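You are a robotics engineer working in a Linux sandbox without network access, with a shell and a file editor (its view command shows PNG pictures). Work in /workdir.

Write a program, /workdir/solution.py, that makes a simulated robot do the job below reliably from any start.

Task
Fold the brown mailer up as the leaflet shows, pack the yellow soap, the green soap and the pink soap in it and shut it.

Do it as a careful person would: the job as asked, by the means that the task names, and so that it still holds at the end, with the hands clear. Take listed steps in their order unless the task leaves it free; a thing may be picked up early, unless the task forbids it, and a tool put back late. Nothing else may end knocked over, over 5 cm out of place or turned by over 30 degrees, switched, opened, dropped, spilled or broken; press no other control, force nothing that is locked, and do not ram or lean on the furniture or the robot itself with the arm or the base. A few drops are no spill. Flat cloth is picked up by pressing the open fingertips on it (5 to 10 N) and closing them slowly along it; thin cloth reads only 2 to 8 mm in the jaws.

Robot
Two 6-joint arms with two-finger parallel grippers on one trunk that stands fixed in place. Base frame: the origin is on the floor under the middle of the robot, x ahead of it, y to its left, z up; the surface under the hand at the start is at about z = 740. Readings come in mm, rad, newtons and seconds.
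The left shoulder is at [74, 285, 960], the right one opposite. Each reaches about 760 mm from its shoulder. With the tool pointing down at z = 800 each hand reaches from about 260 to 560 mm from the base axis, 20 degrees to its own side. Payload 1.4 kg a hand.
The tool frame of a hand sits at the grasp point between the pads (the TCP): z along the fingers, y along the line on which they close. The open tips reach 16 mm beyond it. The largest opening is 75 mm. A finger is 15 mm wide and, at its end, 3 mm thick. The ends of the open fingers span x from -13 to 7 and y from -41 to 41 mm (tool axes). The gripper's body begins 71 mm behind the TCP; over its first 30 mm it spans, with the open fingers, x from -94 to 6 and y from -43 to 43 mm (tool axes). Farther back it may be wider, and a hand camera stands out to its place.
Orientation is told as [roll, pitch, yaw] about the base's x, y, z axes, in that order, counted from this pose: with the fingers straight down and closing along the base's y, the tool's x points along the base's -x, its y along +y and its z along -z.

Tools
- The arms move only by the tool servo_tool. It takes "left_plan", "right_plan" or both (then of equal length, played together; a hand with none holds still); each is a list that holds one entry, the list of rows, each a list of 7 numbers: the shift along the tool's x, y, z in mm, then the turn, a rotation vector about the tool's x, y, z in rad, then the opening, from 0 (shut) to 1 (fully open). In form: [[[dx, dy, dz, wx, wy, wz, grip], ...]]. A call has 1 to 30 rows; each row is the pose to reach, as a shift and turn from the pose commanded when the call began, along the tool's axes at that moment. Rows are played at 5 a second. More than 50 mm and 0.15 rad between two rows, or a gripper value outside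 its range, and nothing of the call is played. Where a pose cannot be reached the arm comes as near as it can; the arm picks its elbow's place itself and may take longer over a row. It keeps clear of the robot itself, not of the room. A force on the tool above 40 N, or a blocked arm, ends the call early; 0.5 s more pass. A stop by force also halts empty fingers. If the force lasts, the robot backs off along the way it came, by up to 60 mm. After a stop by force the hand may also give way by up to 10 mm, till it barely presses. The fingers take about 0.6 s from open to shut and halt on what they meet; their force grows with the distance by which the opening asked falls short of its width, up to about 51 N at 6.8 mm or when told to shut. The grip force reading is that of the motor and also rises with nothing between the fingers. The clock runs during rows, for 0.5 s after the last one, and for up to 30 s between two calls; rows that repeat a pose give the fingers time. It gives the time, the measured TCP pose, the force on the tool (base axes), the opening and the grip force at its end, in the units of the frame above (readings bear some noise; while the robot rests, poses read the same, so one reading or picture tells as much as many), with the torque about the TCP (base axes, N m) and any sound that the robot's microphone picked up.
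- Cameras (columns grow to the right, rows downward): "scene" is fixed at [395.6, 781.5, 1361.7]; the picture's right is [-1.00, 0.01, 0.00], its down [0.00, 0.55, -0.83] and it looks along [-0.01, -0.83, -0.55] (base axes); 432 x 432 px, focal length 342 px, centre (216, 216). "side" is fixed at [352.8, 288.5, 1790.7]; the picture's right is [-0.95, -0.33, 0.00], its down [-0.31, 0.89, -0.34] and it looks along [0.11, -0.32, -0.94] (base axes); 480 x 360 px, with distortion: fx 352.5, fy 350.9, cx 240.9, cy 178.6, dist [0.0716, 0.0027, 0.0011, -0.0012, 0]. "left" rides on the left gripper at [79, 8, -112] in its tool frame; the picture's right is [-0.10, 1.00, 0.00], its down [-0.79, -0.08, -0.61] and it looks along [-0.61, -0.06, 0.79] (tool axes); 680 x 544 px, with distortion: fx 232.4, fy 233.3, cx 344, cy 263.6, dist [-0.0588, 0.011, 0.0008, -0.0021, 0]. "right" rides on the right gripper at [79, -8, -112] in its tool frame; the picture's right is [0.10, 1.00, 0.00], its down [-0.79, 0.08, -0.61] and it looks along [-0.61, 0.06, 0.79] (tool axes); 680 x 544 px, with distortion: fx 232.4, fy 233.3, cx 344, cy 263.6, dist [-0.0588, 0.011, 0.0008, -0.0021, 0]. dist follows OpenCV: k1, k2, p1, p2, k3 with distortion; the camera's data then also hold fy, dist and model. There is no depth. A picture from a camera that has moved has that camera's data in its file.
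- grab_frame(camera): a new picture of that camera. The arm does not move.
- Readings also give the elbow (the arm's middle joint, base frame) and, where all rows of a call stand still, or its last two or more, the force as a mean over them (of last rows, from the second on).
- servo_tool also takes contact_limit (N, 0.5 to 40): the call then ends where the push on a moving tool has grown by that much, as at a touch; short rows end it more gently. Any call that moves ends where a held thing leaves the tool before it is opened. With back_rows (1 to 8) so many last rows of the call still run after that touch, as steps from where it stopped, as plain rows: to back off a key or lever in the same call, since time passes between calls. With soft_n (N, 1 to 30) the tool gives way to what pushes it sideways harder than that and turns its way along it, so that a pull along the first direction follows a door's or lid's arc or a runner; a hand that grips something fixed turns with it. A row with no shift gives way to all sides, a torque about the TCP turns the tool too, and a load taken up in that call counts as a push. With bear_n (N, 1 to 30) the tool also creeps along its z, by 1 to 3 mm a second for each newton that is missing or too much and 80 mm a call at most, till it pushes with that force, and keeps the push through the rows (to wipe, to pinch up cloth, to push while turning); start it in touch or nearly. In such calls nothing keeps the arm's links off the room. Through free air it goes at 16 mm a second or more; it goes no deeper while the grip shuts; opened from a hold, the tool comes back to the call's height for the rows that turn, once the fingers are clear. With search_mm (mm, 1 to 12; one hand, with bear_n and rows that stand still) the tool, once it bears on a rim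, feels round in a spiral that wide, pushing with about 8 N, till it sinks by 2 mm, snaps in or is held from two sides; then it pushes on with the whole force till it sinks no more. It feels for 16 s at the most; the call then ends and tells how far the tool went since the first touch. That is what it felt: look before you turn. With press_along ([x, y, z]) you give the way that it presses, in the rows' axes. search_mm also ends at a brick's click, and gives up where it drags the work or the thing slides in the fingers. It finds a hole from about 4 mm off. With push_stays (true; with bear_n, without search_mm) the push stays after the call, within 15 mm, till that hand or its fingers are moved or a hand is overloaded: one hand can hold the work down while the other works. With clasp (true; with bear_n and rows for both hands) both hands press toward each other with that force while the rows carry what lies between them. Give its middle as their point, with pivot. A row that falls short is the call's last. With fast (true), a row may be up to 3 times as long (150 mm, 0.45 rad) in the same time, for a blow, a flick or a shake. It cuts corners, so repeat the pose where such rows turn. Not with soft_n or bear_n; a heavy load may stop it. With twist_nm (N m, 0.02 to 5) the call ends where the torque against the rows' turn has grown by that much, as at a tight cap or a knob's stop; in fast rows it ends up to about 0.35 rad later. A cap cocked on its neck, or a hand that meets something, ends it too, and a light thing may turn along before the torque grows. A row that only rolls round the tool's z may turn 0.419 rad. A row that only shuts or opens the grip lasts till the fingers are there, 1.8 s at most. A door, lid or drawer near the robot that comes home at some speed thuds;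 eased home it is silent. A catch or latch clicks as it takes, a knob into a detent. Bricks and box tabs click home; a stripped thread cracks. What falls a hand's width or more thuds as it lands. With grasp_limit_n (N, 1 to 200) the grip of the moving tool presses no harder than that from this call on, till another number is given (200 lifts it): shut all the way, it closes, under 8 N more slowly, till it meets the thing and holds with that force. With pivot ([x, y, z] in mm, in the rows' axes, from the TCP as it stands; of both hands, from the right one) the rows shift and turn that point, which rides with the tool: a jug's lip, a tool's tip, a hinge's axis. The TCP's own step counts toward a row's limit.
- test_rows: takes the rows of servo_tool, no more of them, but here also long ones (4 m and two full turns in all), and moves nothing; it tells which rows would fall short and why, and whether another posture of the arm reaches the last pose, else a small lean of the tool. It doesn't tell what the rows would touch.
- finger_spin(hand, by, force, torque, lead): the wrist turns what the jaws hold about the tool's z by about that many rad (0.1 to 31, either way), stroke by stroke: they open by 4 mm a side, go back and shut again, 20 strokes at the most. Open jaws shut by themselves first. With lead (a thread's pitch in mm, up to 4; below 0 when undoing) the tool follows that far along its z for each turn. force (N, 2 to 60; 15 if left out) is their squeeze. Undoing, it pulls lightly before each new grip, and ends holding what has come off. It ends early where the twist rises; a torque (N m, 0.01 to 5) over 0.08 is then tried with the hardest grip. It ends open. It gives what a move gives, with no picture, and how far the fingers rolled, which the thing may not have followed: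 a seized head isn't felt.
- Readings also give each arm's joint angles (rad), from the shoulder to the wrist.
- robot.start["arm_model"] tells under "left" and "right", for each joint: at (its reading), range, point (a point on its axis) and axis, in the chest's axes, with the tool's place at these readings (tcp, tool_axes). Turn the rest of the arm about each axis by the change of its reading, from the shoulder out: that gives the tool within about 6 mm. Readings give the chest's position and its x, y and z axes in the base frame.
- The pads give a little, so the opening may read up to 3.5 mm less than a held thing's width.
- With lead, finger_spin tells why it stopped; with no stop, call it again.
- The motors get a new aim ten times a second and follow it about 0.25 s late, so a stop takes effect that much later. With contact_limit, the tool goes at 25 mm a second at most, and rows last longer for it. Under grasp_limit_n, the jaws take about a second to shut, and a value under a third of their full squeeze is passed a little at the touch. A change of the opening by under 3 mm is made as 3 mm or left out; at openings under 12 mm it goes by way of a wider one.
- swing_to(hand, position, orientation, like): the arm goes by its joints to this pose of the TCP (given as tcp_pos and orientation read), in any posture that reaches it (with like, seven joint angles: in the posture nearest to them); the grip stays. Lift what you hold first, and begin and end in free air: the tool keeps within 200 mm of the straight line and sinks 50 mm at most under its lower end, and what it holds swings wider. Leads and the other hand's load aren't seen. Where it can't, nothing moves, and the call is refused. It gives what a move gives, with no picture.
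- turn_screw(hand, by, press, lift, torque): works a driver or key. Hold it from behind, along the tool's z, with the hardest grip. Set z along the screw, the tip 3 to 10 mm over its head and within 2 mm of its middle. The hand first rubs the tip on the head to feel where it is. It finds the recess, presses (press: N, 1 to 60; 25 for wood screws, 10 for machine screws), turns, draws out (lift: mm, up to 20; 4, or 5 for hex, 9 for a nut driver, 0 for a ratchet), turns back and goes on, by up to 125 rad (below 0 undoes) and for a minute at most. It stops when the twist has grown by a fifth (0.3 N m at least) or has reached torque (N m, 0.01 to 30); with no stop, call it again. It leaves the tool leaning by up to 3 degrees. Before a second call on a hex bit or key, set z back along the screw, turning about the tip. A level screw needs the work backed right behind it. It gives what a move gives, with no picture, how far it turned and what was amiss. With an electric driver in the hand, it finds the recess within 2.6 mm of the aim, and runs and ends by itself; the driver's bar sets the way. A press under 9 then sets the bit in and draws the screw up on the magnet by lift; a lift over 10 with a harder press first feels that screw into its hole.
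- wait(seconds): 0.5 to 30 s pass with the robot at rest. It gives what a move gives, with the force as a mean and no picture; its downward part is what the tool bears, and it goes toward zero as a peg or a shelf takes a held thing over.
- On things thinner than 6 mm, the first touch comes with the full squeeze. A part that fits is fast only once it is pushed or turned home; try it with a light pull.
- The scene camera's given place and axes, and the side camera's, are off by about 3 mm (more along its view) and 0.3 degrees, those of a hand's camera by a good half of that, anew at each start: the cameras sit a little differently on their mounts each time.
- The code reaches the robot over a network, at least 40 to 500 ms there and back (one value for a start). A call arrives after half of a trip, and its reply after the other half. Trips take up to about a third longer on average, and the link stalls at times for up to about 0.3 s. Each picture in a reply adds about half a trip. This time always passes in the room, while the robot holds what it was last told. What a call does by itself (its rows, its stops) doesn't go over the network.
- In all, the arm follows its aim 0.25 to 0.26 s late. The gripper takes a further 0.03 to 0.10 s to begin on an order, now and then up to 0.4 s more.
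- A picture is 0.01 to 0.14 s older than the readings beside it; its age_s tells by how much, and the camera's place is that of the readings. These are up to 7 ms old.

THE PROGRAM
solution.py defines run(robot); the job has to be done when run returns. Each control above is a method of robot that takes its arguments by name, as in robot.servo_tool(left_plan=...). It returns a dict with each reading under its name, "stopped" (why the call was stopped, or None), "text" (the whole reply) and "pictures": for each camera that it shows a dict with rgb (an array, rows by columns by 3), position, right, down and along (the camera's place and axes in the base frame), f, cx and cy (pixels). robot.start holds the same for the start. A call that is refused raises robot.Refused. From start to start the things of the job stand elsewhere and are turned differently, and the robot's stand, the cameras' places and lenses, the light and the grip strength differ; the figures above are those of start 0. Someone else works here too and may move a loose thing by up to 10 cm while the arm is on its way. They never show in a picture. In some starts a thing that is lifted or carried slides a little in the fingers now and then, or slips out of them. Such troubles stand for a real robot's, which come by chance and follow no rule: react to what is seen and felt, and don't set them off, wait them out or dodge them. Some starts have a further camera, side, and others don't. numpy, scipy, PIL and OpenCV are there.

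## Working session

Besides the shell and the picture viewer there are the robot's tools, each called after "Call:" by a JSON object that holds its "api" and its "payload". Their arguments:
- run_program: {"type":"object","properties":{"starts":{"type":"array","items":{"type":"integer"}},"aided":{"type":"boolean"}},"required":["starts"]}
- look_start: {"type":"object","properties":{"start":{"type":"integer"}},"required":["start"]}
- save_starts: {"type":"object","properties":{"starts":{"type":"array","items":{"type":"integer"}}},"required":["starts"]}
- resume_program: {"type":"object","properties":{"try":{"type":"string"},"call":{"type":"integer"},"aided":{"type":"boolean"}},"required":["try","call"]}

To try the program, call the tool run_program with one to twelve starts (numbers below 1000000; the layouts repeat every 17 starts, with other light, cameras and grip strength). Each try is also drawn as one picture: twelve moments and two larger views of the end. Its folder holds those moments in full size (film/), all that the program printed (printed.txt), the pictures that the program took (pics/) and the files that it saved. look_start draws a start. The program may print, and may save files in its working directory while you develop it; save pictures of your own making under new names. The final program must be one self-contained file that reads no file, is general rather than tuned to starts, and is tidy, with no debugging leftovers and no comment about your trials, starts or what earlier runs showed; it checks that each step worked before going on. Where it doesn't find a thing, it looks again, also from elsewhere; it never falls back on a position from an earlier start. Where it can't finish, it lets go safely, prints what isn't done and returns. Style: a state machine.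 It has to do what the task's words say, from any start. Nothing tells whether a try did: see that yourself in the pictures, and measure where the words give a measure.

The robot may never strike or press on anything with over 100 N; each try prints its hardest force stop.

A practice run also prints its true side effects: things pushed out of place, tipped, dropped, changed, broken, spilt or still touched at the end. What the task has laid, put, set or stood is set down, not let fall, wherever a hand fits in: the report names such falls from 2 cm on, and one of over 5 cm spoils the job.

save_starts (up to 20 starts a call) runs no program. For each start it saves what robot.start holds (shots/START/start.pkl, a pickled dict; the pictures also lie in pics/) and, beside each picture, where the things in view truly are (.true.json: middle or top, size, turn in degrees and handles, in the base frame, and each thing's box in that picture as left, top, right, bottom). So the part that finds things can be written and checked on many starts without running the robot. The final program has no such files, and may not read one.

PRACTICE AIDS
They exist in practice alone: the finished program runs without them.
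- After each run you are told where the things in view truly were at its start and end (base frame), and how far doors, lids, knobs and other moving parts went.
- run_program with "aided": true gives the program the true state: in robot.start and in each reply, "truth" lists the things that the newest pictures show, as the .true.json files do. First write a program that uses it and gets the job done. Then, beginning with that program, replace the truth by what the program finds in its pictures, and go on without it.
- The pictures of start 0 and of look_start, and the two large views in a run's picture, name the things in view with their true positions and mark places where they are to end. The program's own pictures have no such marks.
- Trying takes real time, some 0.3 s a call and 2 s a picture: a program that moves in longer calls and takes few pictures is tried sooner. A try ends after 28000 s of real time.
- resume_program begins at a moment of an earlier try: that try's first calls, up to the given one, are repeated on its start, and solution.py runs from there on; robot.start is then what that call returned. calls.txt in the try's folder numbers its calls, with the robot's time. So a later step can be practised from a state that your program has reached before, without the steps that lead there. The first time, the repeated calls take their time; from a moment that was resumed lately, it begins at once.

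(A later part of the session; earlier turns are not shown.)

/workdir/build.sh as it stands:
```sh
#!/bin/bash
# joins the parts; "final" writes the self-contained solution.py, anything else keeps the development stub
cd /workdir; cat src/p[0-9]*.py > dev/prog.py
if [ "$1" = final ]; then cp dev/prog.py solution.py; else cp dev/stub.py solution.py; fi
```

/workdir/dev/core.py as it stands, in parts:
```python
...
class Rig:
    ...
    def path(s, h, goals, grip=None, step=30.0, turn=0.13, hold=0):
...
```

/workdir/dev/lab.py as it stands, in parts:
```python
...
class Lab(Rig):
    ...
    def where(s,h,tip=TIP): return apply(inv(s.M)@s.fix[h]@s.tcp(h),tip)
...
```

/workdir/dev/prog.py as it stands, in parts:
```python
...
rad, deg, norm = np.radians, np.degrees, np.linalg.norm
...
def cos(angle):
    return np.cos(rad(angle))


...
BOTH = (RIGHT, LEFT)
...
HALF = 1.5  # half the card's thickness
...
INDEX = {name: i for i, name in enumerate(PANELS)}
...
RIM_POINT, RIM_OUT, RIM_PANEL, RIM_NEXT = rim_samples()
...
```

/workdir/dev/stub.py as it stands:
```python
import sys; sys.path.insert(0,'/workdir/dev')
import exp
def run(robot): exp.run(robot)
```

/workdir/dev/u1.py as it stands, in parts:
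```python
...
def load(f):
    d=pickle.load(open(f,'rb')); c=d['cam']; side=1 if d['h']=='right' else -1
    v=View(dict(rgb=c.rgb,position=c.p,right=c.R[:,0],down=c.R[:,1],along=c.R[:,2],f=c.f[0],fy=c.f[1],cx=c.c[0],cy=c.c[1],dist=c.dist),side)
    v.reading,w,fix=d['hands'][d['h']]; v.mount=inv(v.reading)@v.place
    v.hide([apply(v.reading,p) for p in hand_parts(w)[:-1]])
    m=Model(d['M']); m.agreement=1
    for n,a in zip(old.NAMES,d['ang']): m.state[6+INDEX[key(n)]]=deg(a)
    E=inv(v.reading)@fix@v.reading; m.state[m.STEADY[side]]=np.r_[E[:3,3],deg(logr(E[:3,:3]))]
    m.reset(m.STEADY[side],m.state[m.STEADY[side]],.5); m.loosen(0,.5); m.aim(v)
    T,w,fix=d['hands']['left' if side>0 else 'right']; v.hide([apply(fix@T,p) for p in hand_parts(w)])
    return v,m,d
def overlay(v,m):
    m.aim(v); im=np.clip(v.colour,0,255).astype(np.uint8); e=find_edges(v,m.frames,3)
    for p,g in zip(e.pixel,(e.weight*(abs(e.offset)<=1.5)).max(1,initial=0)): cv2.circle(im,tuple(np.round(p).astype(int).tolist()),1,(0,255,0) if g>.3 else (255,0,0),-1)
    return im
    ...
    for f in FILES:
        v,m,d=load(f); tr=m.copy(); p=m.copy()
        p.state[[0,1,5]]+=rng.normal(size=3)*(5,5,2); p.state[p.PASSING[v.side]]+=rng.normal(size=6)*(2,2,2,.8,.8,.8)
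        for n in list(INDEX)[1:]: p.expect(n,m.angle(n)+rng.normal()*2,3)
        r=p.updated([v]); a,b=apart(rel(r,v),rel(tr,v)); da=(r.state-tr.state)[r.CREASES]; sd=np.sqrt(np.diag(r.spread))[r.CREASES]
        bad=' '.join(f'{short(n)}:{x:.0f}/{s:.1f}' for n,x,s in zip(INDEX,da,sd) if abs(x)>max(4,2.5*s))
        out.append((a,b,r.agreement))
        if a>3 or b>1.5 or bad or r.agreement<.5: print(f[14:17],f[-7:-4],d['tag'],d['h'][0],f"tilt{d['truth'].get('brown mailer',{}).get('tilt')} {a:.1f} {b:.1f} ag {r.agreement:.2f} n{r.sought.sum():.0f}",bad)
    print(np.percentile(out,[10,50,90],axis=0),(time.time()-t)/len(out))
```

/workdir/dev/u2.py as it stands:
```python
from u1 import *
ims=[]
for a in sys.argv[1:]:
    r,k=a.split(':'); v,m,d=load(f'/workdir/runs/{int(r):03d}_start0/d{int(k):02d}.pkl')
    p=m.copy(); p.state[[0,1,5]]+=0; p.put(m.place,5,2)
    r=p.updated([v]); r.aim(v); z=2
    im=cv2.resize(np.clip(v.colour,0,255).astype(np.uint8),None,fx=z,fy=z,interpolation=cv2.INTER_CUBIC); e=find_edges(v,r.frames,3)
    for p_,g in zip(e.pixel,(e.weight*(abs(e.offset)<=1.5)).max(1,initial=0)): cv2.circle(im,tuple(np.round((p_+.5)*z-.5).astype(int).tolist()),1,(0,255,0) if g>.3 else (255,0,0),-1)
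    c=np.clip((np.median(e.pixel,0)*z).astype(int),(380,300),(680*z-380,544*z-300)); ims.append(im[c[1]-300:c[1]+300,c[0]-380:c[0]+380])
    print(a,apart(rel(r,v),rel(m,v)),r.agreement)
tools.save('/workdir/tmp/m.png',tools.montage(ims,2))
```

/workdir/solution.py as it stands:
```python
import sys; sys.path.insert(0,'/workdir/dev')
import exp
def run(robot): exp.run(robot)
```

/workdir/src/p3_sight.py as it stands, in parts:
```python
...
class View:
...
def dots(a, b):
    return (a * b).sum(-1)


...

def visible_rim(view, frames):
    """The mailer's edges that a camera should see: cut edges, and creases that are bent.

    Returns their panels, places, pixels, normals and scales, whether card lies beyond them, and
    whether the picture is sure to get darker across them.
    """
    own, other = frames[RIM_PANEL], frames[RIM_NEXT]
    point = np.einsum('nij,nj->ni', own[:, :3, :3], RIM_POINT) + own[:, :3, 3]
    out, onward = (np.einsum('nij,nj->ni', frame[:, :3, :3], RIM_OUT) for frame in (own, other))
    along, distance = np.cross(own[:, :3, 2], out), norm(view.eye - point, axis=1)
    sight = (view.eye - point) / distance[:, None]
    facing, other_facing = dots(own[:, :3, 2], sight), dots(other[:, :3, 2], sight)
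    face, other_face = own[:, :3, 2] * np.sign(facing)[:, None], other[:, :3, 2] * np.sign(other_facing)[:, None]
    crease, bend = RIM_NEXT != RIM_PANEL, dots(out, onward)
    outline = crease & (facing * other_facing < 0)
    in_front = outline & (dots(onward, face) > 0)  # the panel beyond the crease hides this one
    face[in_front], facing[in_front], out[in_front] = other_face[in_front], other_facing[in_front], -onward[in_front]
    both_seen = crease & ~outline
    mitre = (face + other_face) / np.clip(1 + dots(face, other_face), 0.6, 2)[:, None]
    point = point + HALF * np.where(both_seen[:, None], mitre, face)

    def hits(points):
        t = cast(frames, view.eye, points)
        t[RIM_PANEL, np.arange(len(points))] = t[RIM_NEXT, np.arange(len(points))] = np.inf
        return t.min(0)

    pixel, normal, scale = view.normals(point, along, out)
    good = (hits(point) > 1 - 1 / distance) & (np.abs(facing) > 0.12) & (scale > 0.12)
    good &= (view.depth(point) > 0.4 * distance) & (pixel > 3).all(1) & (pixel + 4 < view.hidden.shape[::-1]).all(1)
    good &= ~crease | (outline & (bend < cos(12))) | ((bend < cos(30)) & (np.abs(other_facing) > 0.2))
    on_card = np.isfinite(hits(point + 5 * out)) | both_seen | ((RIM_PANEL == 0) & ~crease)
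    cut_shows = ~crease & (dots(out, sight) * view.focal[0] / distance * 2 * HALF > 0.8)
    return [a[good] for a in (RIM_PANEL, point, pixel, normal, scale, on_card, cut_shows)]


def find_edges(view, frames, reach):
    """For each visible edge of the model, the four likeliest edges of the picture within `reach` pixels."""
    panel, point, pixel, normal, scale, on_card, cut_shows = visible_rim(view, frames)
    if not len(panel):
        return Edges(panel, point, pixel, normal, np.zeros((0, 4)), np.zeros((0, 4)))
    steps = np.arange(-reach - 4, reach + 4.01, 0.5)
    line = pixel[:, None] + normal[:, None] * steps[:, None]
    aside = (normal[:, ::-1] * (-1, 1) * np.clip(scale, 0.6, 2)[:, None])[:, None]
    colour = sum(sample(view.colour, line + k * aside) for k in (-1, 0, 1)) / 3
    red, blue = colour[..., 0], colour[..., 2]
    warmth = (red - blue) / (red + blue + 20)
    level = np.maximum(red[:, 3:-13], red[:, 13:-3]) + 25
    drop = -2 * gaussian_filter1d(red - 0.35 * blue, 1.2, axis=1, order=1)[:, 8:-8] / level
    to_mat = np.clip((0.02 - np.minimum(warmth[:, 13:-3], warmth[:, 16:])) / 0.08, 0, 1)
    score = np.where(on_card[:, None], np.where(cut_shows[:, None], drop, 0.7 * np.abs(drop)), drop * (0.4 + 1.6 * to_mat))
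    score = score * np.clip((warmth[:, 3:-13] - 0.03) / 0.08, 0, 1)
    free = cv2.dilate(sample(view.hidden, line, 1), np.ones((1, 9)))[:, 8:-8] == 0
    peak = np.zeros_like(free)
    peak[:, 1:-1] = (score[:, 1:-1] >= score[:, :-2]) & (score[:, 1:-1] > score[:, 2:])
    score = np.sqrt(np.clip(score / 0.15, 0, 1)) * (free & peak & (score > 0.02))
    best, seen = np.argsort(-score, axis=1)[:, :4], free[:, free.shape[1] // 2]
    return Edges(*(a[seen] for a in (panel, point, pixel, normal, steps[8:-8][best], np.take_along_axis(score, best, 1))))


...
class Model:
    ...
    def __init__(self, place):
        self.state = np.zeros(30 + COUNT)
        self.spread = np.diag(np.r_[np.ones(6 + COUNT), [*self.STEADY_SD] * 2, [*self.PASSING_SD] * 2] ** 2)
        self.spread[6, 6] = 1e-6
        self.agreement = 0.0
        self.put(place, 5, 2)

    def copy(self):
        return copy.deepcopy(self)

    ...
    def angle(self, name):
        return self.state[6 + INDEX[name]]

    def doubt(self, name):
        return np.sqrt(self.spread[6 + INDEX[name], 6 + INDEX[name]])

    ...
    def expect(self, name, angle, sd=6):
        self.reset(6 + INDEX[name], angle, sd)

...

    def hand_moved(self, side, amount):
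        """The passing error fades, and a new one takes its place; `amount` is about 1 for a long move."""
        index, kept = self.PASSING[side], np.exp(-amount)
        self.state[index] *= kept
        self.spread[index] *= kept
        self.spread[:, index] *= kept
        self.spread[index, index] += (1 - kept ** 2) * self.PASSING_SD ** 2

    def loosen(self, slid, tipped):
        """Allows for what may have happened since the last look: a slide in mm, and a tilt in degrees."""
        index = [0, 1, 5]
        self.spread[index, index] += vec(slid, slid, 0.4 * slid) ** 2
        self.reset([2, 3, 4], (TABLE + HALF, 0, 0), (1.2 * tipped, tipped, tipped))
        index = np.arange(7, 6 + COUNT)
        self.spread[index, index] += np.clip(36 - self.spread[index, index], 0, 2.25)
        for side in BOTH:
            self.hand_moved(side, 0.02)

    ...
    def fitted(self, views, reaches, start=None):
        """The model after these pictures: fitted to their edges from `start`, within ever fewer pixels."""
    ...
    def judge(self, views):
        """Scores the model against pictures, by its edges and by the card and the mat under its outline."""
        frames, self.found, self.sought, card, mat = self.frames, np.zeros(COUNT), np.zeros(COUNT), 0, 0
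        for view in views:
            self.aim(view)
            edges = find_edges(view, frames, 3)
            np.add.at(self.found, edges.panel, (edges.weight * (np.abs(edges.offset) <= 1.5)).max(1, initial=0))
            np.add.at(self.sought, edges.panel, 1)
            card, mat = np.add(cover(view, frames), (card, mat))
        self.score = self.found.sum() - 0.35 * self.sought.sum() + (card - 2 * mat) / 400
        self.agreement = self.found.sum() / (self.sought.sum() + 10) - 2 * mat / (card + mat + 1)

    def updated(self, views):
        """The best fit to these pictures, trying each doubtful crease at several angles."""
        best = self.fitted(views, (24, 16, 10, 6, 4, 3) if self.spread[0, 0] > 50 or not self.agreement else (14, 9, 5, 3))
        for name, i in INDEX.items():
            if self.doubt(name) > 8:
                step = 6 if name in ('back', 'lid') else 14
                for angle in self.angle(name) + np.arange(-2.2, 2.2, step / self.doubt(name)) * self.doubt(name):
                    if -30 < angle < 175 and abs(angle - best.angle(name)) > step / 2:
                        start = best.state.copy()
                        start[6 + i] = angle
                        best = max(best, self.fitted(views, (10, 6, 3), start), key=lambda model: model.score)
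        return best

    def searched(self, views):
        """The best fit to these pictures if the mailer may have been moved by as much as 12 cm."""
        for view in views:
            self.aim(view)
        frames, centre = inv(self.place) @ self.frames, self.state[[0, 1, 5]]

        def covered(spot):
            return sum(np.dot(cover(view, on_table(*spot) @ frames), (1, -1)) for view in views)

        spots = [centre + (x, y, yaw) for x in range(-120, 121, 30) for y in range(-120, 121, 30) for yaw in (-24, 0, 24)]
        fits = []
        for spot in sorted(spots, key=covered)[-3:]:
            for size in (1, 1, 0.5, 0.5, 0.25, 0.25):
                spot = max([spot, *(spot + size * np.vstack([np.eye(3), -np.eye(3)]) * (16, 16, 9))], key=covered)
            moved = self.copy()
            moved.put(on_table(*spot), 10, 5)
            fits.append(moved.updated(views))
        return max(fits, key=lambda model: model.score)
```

View /workdir/tmp/m.png

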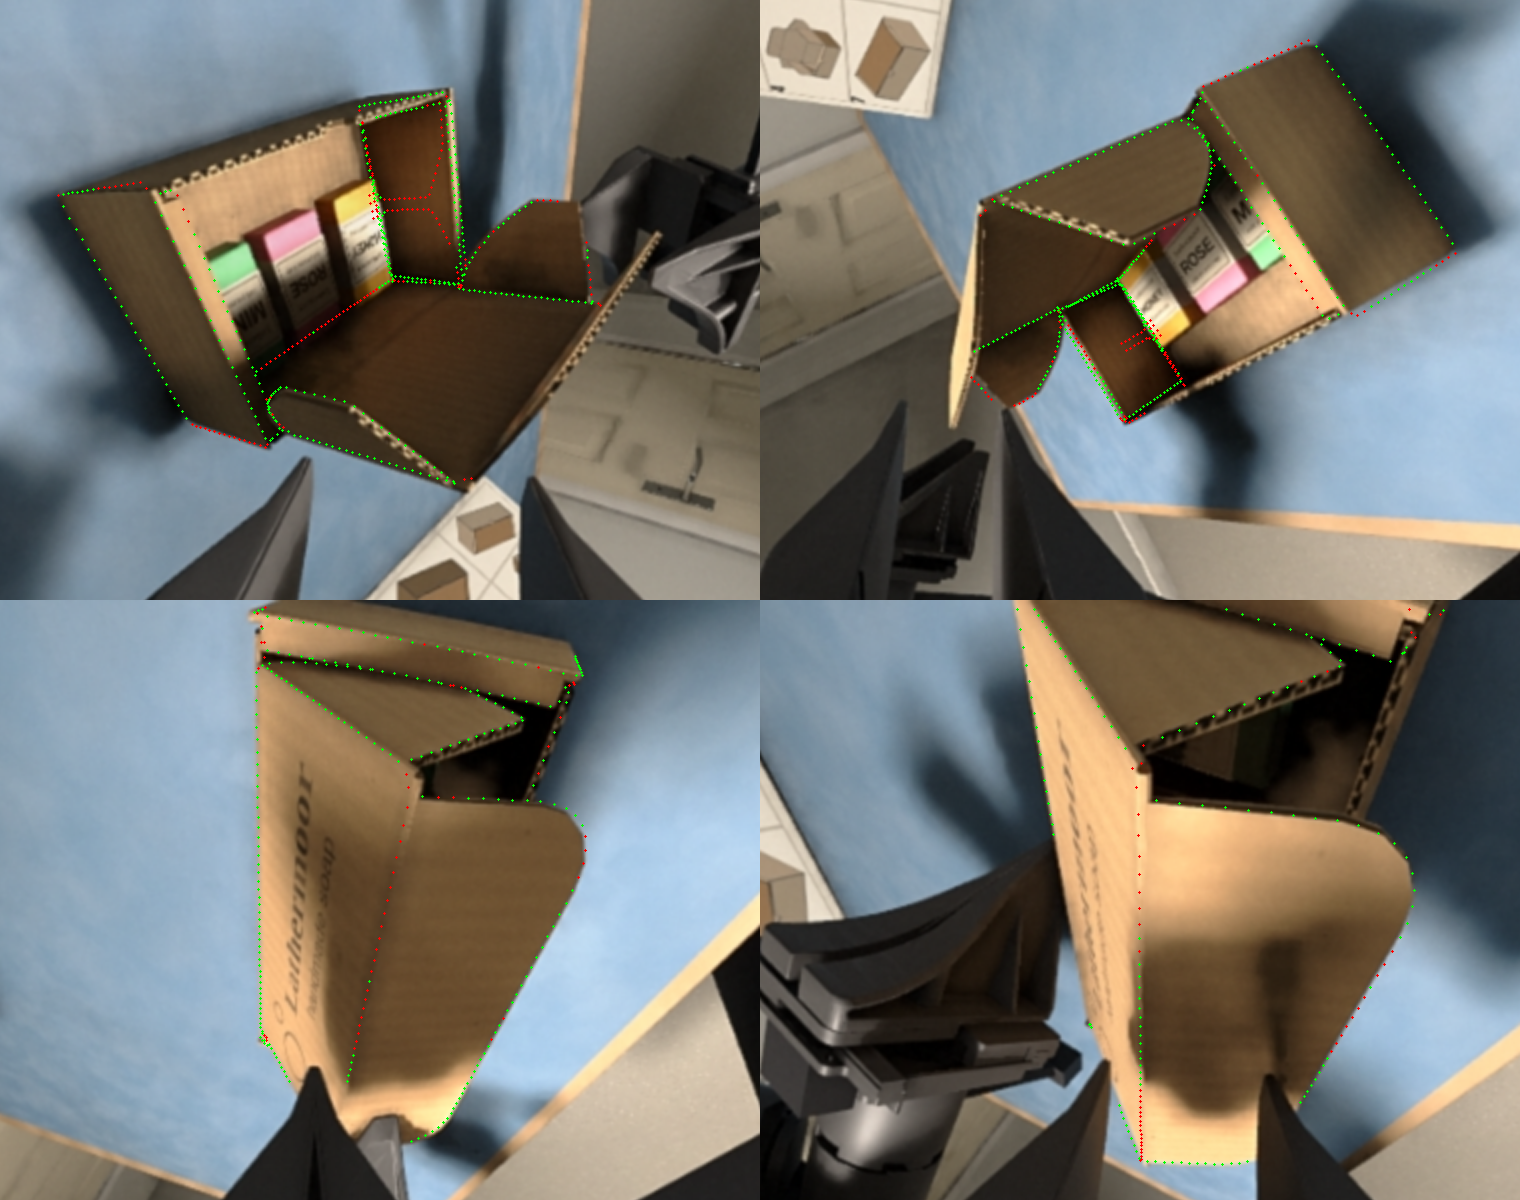

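```bash
cd /workdir; python3 - <<'EOF'
import re
s=open('src/p3_sight.py').read()
s=s.replace('''def visible_rim(view, frames):
    """The mailer's edges that a camera should see: cut edges, and creases that are bent.
''','''def visible_rim(view, frames, shown):
    """Of the rim samples in `shown`, those that a camera should see: cut edges, and creases that are bent.
''')
s=s.replace('''    both_seen = crease & ~outline
    mitre = (face + other_face) / np.clip(1 + dots(face, other_face), 0.6, 2)[:, None]
    point = point + HALF * np.where(both_seen[:, None], mitre, face)
''','''    both_seen, brow = crease & ~outline, np.cross(along, sight)
    brow *= (np.sign(dots(brow, out)) / np.maximum(norm(brow, axis=1), 0.01))[:, None]
    mitre = (face + other_face) / np.clip(1 + dots(face, other_face), 1, 2)[:, None]
    point = point + HALF * np.where(outline[:, None], brow, np.where(both_seen[:, None], mitre, face))
''')
s=s.replace("good = (hits(point)","good = shown & (hits(point)")
s=s.replace("def find_edges(view, frames, reach):","def find_edges(view, frames, shown, reach):").replace("= visible_rim(view, frames)","= visible_rim(view, frames, shown)")
s=s.replace('''    drop = -2 * gaussian_filter1d(red - 0.35 * blue, 1.2, axis=1, order=1)[:, 8:-8] / level
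''','''    drop, chill = (-2 * gaussian_filter1d(tone, 1.2, axis=1, order=1)[:, 8:-8] / level
                   for tone in (red - 0.35 * blue, 0.55 * (red - blue)))
''')
s=s.replace('''    score = np.where(on_card[:, None], np.where(cut_shows[:, None], drop, 0.7 * np.abs(drop)), drop * (0.4 + 1.6 * to_mat))
''','''    score = np.where(on_card[:, None], np.where(cut_shows[:, None], drop, 0.7 * np.abs(drop)),
                     np.maximum(drop, chill) * (0.4 + 1.6 * to_mat))
''')
s=s.replace("find_edges(view, frames, reach)\n","find_edges(view, frames, self.shown, reach)\n").replace("find_edges(view, frames, 3)","find_edges(view, frames, self.shown, 3)")
s=s.replace('''        self.agreement = 0.0
        self.put''','''        self.shown = np.ones(len(RIM_POINT), bool)
        self.locked = {}
        self.agreement = 0.0
        self.put''')
s=s.replace('''    def hand_moved(''','''    def lock(self, side):
        """A side wall has clicked home: its creases stay as they are, and its ears are out of sight."""
        self.locked |= {'front': 90, 'back': 90, ('front_ear', side): 91, ('back_ear', side): 91,
                        ('outer', side): 89.6, ('top', side): 81.5, ('inner', side): 98.5}
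        for ear in (INDEX['front_ear', side], INDEX['back_ear', side]):
            self.shown &= (RIM_PANEL != ear) & (RIM_NEXT != ear)
        self.loosen(0, 0.5)

    def cover_floor(self):
        """Soaps hide the foot of the walls from within."""
        self.shown &= ~((RIM_PANEL == 0) & (RIM_NEXT == 0)) & (np.abs(RIM_POINT[:, 0]) < 212)
        self.packed = True

    def hand_moved(''')
s=s.replace('''        for side in BOTH:
            self.hand_moved(side, 0.02)''','''        for name, angle in self.locked.items():
            self.expect(name, angle, 1)
        for side in BOTH:
            self.hand_moved(side, 0.02)''')
s=s.replace('''        self.shown &= ~((RIM_PANEL == 0) & (RIM_NEXT == 0)) & (np.abs(RIM_POINT[:, 0]) < 212)
        self.packed = True
''','''        self.shown &= ((RIM_PANEL != 0) | (RIM_NEXT != 0)) & (np.abs(RIM_POINT[:, 0]) < 212)
''')
# a concave floor crease is never trusted
s=s.replace("((bend < cos(30)) & (np.abs(other_facing) > 0.2))","((bend < cos(30)) & (np.abs(other_facing) > 0.2) & (RIM_PANEL != 0))")
s=s.replace("    good &= ~crease | (outline & (bend < cos(12))) | ((bend < cos(30)) & (np.abs(other_facing) > 0.2) & (RIM_PANEL != 0))","    good &= ~crease | np.where(outline, bend < cos(12), (bend < cos(30)) & (np.abs(other_facing) > 0.2) & (RIM_PANEL != 0))")
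open('src/p3_sight.py','w').write(s)
for f in ('dev/u1.py','dev/u2.py'):
    t=open(f).read().replace("find_edges(v,m.frames,3)","find_edges(v,m.frames,m.shown,3)").replace("find_edges(v,r.frames,3)","find_edges(v,r.frames,r.shown,3)")
    t=t.replace("    return v,m,d","""    n=int(f.split('runs/')[1][:3]); st=m.state.copy()
    if n>=62: m.lock(1)
    if n>=66: m.lock(-1); m.cover_floor()
    m.state=st
    return v,m,d""").replace("for n in list(INDEX)[1:]: p.expect(n,m.angle(n)+rng.normal()*2,3)","for n in list(INDEX)[1:]: p.expect(n,m.angle(n)+rng.normal()*2,3)\n        p.loosen(0,.5)")
    open(f,'w').write(t)
EOF
./build.sh; python3 dev/u1.py | awk '$0~/^0(6[69]|7)/ || /\[/'; python3 - <<'EOF'
import sys; sys.path[:0]=['/workdir/dev']
import pickle,numpy as np,model
for f in ('066_start0/d00','069_start0/d14','070_start0/d12','075_start0/d04','077_start0/d03','078_start0/d05'):
    d=pickle.load(open(f'/workdir/runs/{f}.pkl','rb')); print(' '.join(f'{n}={a:.1f}' for n,a in zip(model.NAMES,np.degrees(d['ang']))), d['truth'].get('brown mailer'))
EOF
python3 dev/u2.py 70:15 70:12 69:14 78:5
```

```text
066 d06 down r tilt0 2.8 1.6 ag 0.49 n239 
066 d10 down r tilt0 2.7 1.8 ag 0.40 n205 
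066 d14 holds l tilt1 4.5 1.6 ag 0.47 n159 
066 d15 beside r tilt1 8.2 2.0 ag 0.56 n192 
066 d16 gripped r tilt1 7.6 0.5 ag 0.52 n140 
066 d17 turned r tilt0 3.4 1.0 ag 0.53 n186 
069 d03 down l tilt2 1.2 1.6 ag 0.49 n191 
069 d07 over r tilt0 3.7 0.9 ag 0.62 n344 
069 d08 down r tilt0 3.8 1.2 ag 0.51 n202 
069 d12 over r tilt0 17.0 2.2 ag 0.33 n336 
069 d13 down r tilt0 2.0 1.2 ag 0.39 n220 
070 d00 beside r tilt0 1.3 1.8 ag 0.67 n245 
070 d02 gripped r tilt0 1.2 1.7 ag 0.70 n197 
070 d03 gripped l tilt0 3.0 1.1 ag 0.74 n196 
070 d04 55 r tilt1 1.4 0.8 ag 0.64 n313 lid:4/1.4
070 d05 55 l tilt1 5.7 0.8 ag 0.48 n237 
070 d06 120 r tilt0 2.8 1.2 ag 0.44 n153 
070 d07 120 l tilt2 7.7 2.3 ag 0.53 n144 
070 d08 off r tilt0 4.6 0.8 ag 0.60 n379 
070 d09 beside r tilt0 5.8 1.1 ag 0.70 n265 
070 d10 gripped r tilt0 5.3 0.4 ag 0.71 n244 
070 d11 turned r tilt20 7.6 5.6 ag -0.01 n156 
070 d12 off r tilt0 6.2 1.6 ag 0.73 n322 
070 d15 beside r tilt0 33.2 5.1 ag 0.39 n333 
070 d16 beside l tilt0 3.6 0.5 ag 0.62 n356 
070 d17 in r tilt0 16.5 2.0 ag 0.39 n429 lid:8/1.6 wingR:5/1.7
070 d19 40 r tilt0 4.2 0.7 ag 0.61 n339 
070 d20 40 l tilt0 4.0 0.7 ag 0.57 n367 
070 d22 60 r tilt0 3.3 0.6 ag 0.67 n311 
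070 d23 60 l tilt0 3.2 0.2 ag 0.63 n312 
070 d24 off r tilt0 5.0 1.5 ag 0.63 n460 
070 d25 off l tilt0 1.4 1.6 ag 0.58 n509 
075 d00 beside r tilt0 3.6 1.1 ag 0.73 n329 
075 d01 beside l tilt0 3.4 0.4 ag 0.64 n333 
075 d04 42 r tilt0 3.1 1.3 ag 0.54 n389 lid:5/1.7
075 d05 42 l tilt0 3.0 0.4 ag 0.55 n370 lid:6/1.8 wingL:6/1.9
075 d06 above r tilt0 2.4 1.8 ag 0.66 n200 
075 d07 [124.  53.  51.  63.] r tilt0 7.4 1.0 ag 0.52 n150 lid:-4/1.4
075 d08 [112  30  39  38] r tilt0 3.3 0.7 ag 0.65 n132 
075 d09 [100  22  28  27] r tilt0 3.8 3.1 ag 0.17 n112 
075 d10 [93 18 24 20] r tilt7 7.8 2.8 ag 0.46 n147 topL:-12/1.0 innerL:12/1.0
075 d11 [92 13 23 14] r tilt25 6.8 1.4 ag 0.44 n185 back:4/0.8 topL:-12/1.0 innerL:12/1.0
076 d01 holds r tilt0 3.4 1.7 ag 0.53 n278 lid:7/1.2
076 d02 pressed r tilt0 1.7 1.5 ag 0.76 n312 
076 d03 off r tilt0 13.2 1.7 ag 0.35 n242 tuck:4/1.3
076 d04 above l tilt0 4.5 3.1 ag 0.66 n153 
076 d05 behind l tilt0 11.3 2.1 ag 0.09 n72 
076 d09 46,92 r tilt0 2.3 1.5 ag 0.69 n186 
076 d10 46,103 r tilt0 2.2 2.2 ag 0.65 n220 
076 d11 46,112 r tilt0 4.4 1.9 ag 0.70 n222 
076 d12 50,114 r tilt0 2.4 0.7 ag 0.82 n227 wingR:9/0.6
076 d13 56,113 r tilt0 4.6 0.7 ag 0.82 n209 
076 d15 left l tilt0 8.7 0.6 ag 0.22 n130 
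076 d16 off r tilt0 9.6 1.4 ag 0.57 n217 
076 d18 above r tilt15 13.7 2.5 ag 0.22 n149 
076 d19 down r tilt11 4.8 5.5 ag 0.13 n102 
076 d20 off r tilt7 5.8 1.2 ag 0.65 n141 lid:-5/1.3
076 d21 later r tilt6 4.4 2.4 ag 0.59 n69 
077 d00 above l tilt0 8.2 3.5 ag 0.55 n216 
077 d01 behind l tilt0 5.9 1.0 ag 0.17 n103 
077 d03 47,66 r tilt0 6.7 0.8 ag 0.25 n141 wingR:-6/1.0
077 d04 49,82 r tilt0 6.0 2.5 ag 0.44 n248 lid:5/0.9
077 d05 50,98 r tilt0 4.3 1.6 ag 0.62 n225 lid:5/0.9
077 d06 50,110 r tilt0 3.3 0.8 ag 0.64 n211 
077 d08 (91, 15) r tilt0 4.5 0.9 ag 0.72 n222 
077 d09 (93, 9) r tilt0 10.1 3.0 ag 0.43 n233 lid:5/1.0
077 d10 (100, 8) r tilt0 4.7 0.4 ag 0.71 n228 
077 d11 (120, 10) r tilt0 5.5 0.7 ag 0.57 n205 
077 d12 (135, 4) r tiltNone 4.1 0.7 ag 0.79 n229 
078 d00 in r tilt0 5.5 0.3 ag 0.69 n262 
078 d01 off r tilt0 4.4 0.8 ag 0.71 n242 
078 d02 later r tilt0 12.6 2.0 ag 0.57 n205 wingR:5/0.8
078 d04 down r tilt0 3.7 0.6 ag 0.79 n145 
078 d05 off r tilt0 3.8 1.2 ag 0.85 n187 
078 d06 later r tilt0 4.0 1.0 ag 0.85 n189 
[[0.4 0.2 0.5]
 [1.8 0.6 0.7]
 [6.2 1.9 0.9]] 0.03539166117823401
70:15 (np.float64(3.045008208962991), np.float64(1.4764885162915085)) 0.7314681996385924
70:12 (np.float64(6.669183897324927), np.float64(1.6588398406734628)) 0.7304478098892676
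69:14 (np.float64(0.42811248042792205), np.float64(0.41444755550113666)) 0.688366824185882
78:5 (np.float64(2.4252964408269575), np.float64(1.033536924569825)) 0.8271061716020796Traceback (most recent call last):
  File "<stdin>", line 4, in <module>
FileNotFoundError: [Errno 2] No such file or directory: '/workdir/runs/066_start0/d00.pkl'
```

View /workdir/tmp/m.png

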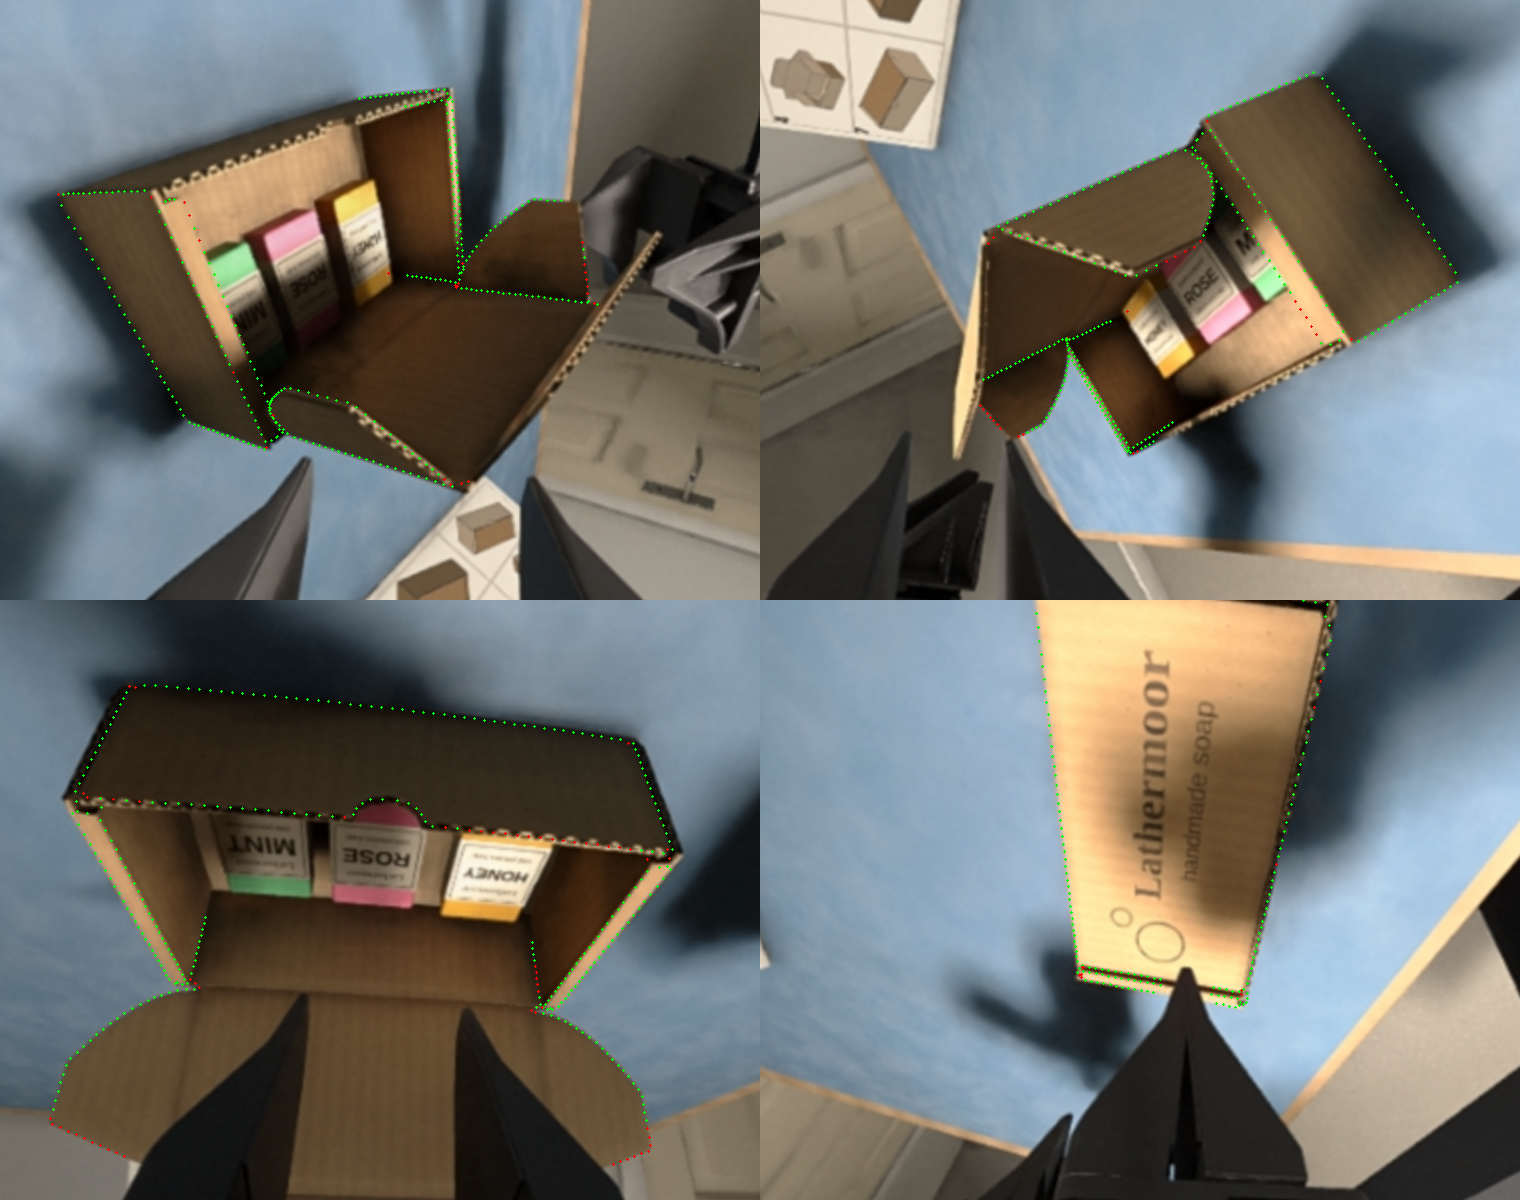

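```bash
cd /workdir; python3 - <<'EOF'
s=open('src/p3_sight.py').read()
a=s.index('    def updated(self, views):'); b=s.index('    def searched(self, views):')
s=s[:a]+'''    def updated(self, views):
        """The best fit to these pictures, tried from several places and from several angles of each doubtful crease."""
        def better(best, start, reaches=(10, 6, 4, 3)):
            return max(best, self.fitted(views, reaches, start), key=lambda model: model.score)

        best = better(self.fitted(views, (24, 16, 10, 6, 4, 3)), self.state)
        for i in (0, 1, 5):
            for sign in (-1.6, 1.6):
                best = better(best, self.state + sign * self.spread[i] / np.sqrt(self.spread[i, i]))
        for name, i in INDEX.items():
            if self.doubt(name) > 8:
                step = 6 if name in ('back', 'lid') else 14
                for angle in self.angle(name) + np.arange(-2.2 * self.doubt(name), 2.2 * self.doubt(name), step):
                    if -30 < angle < 175 and abs(angle - best.angle(name)) > step / 2:
                        best = better(best, np.where(np.arange(len(self.state)) == 6 + i, angle, best.state))
        return better(best, best.state, (6, 4, 3))

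'''+s[b:]
open('src/p3_sight.py','w').write(s)
t=open('dev/u1.py').read()
t=t.replace("v,m,d=load(f); tr=m.copy(); p=m.copy()","v,m,d=load(f); p=m.copy(); tr=m.updated([v])")
t=t.replace("if a>3 or b>1.5 or bad or r.agreement<.5:","if a>4 or b>2 or bad or r.agreement<.4:").replace("ag {r.agreement:.2f}","ag {r.agreement:.2f}/{tr.agreement:.2f} sc {r.score:.0f}/{tr.score:.0f}")
open('dev/u1.py','w').write(t)
EOF
./build.sh; python3 dev/u1.py
```

```text
035 d14 pinned r tilt0 5.0 0.4 ag 0.67/0.72 sc 281/290 n239 
037 d05 50 l tilt0 4.3 1.6 ag 0.67/0.70 sc 171/173 n163 
056 d09 flat r tilt0 0.5 0.1 ag 0.68/0.68 sc 294/304 n427 bearL:-10/1.3
059 d09 back l tilt0 0.1 0.1 ag 0.61/0.52 sc 223/216 n185 back:4/1.5
062 d01 holds r tilt0 4.5 0.5 ag 0.53/0.65 sc 128/139 n105 
062 d16 holds l tilt0 7.7 2.9 ag 0.53/0.59 sc 119/126 n107 
066 d17 turned r tilt0 5.2 1.8 ag 0.60/0.64 sc 252/273 n187 
069 d13 down r tilt0 0.5 0.5 ag 0.40/0.40 sc 100/102 n220 
070 d11 turned r tilt20 1.3 0.5 ag 0.23/0.24 sc 82/80 n172 
075 d04 42 r tilt0 0.3 0.2 ag 0.54/0.54 sc 151/154 n388 lid:7/1.7
075 d05 42 l tilt0 0.8 0.4 ag 0.55/0.54 sc 153/152 n383 wingL:6/1.9
075 d07 [124.  53.  51.  63.] r tilt0 5.9 1.0 ag 0.52/0.67 sc 131/159 n155 
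075 d10 [93 18 24 20] r tilt7 3.2 2.4 ag 0.53/0.56 sc 139/146 n181 topL:-12/1.0 innerL:12/1.0
075 d11 [92 13 23 14] r tilt25 10.5 1.2 ag 0.57/0.55 sc 130/123 n165 back:6/0.7 tuck:-6/1.2 topL:-12/1.0 innerL:12/1.0
076 d05 behind l tilt0 4.5 3.6 ag 0.50/0.41 sc 194/191 n109 lid:4/1.2
076 d09 46,92 r tilt0 1.3 0.6 ag 0.82/0.86 sc 191/192 n208 wingR:6/1.3
076 d15 left l tilt0 2.6 1.7 ag 0.53/0.45 sc 177/169 n106 wingL:5/0.4
076 d18 above r tilt15 13.2 2.8 ag 0.29/0.30 sc 63/71 n154 lid:5/1.7
076 d19 down r tilt11 6.1 0.4 ag 0.39/0.33 sc 120/105 n92 tuck:6/1.7
076 d20 off r tilt7 5.4 1.4 ag 0.85/0.44 sc 181/113 n123 
076 d21 later r tilt6 4.3 2.8 ag 0.68/0.78 sc 120/163 n81 lid:6/1.8
077 d03 47,66 r tilt0 3.1 1.7 ag 0.59/0.67 sc 160/177 n211 outerR:5/0.5
077 d04 49,82 r tilt0 4.5 2.2 ag 0.61/0.67 sc 160/173 n210 lid:5/1.1 outerR:5/0.5
078 d02 later r tilt0 0.6 0.3 ag 0.72/0.70 sc 217/197 n270 wingR:8/0.6
078 d03 above r tilt0 8.1 3.1 ag 0.76/0.74 sc 174/189 n160 
[[0.2 0.1 0.5]
 [0.5 0.2 0.7]
 [2.6 1.1 0.9]] 0.5031524514043054
```

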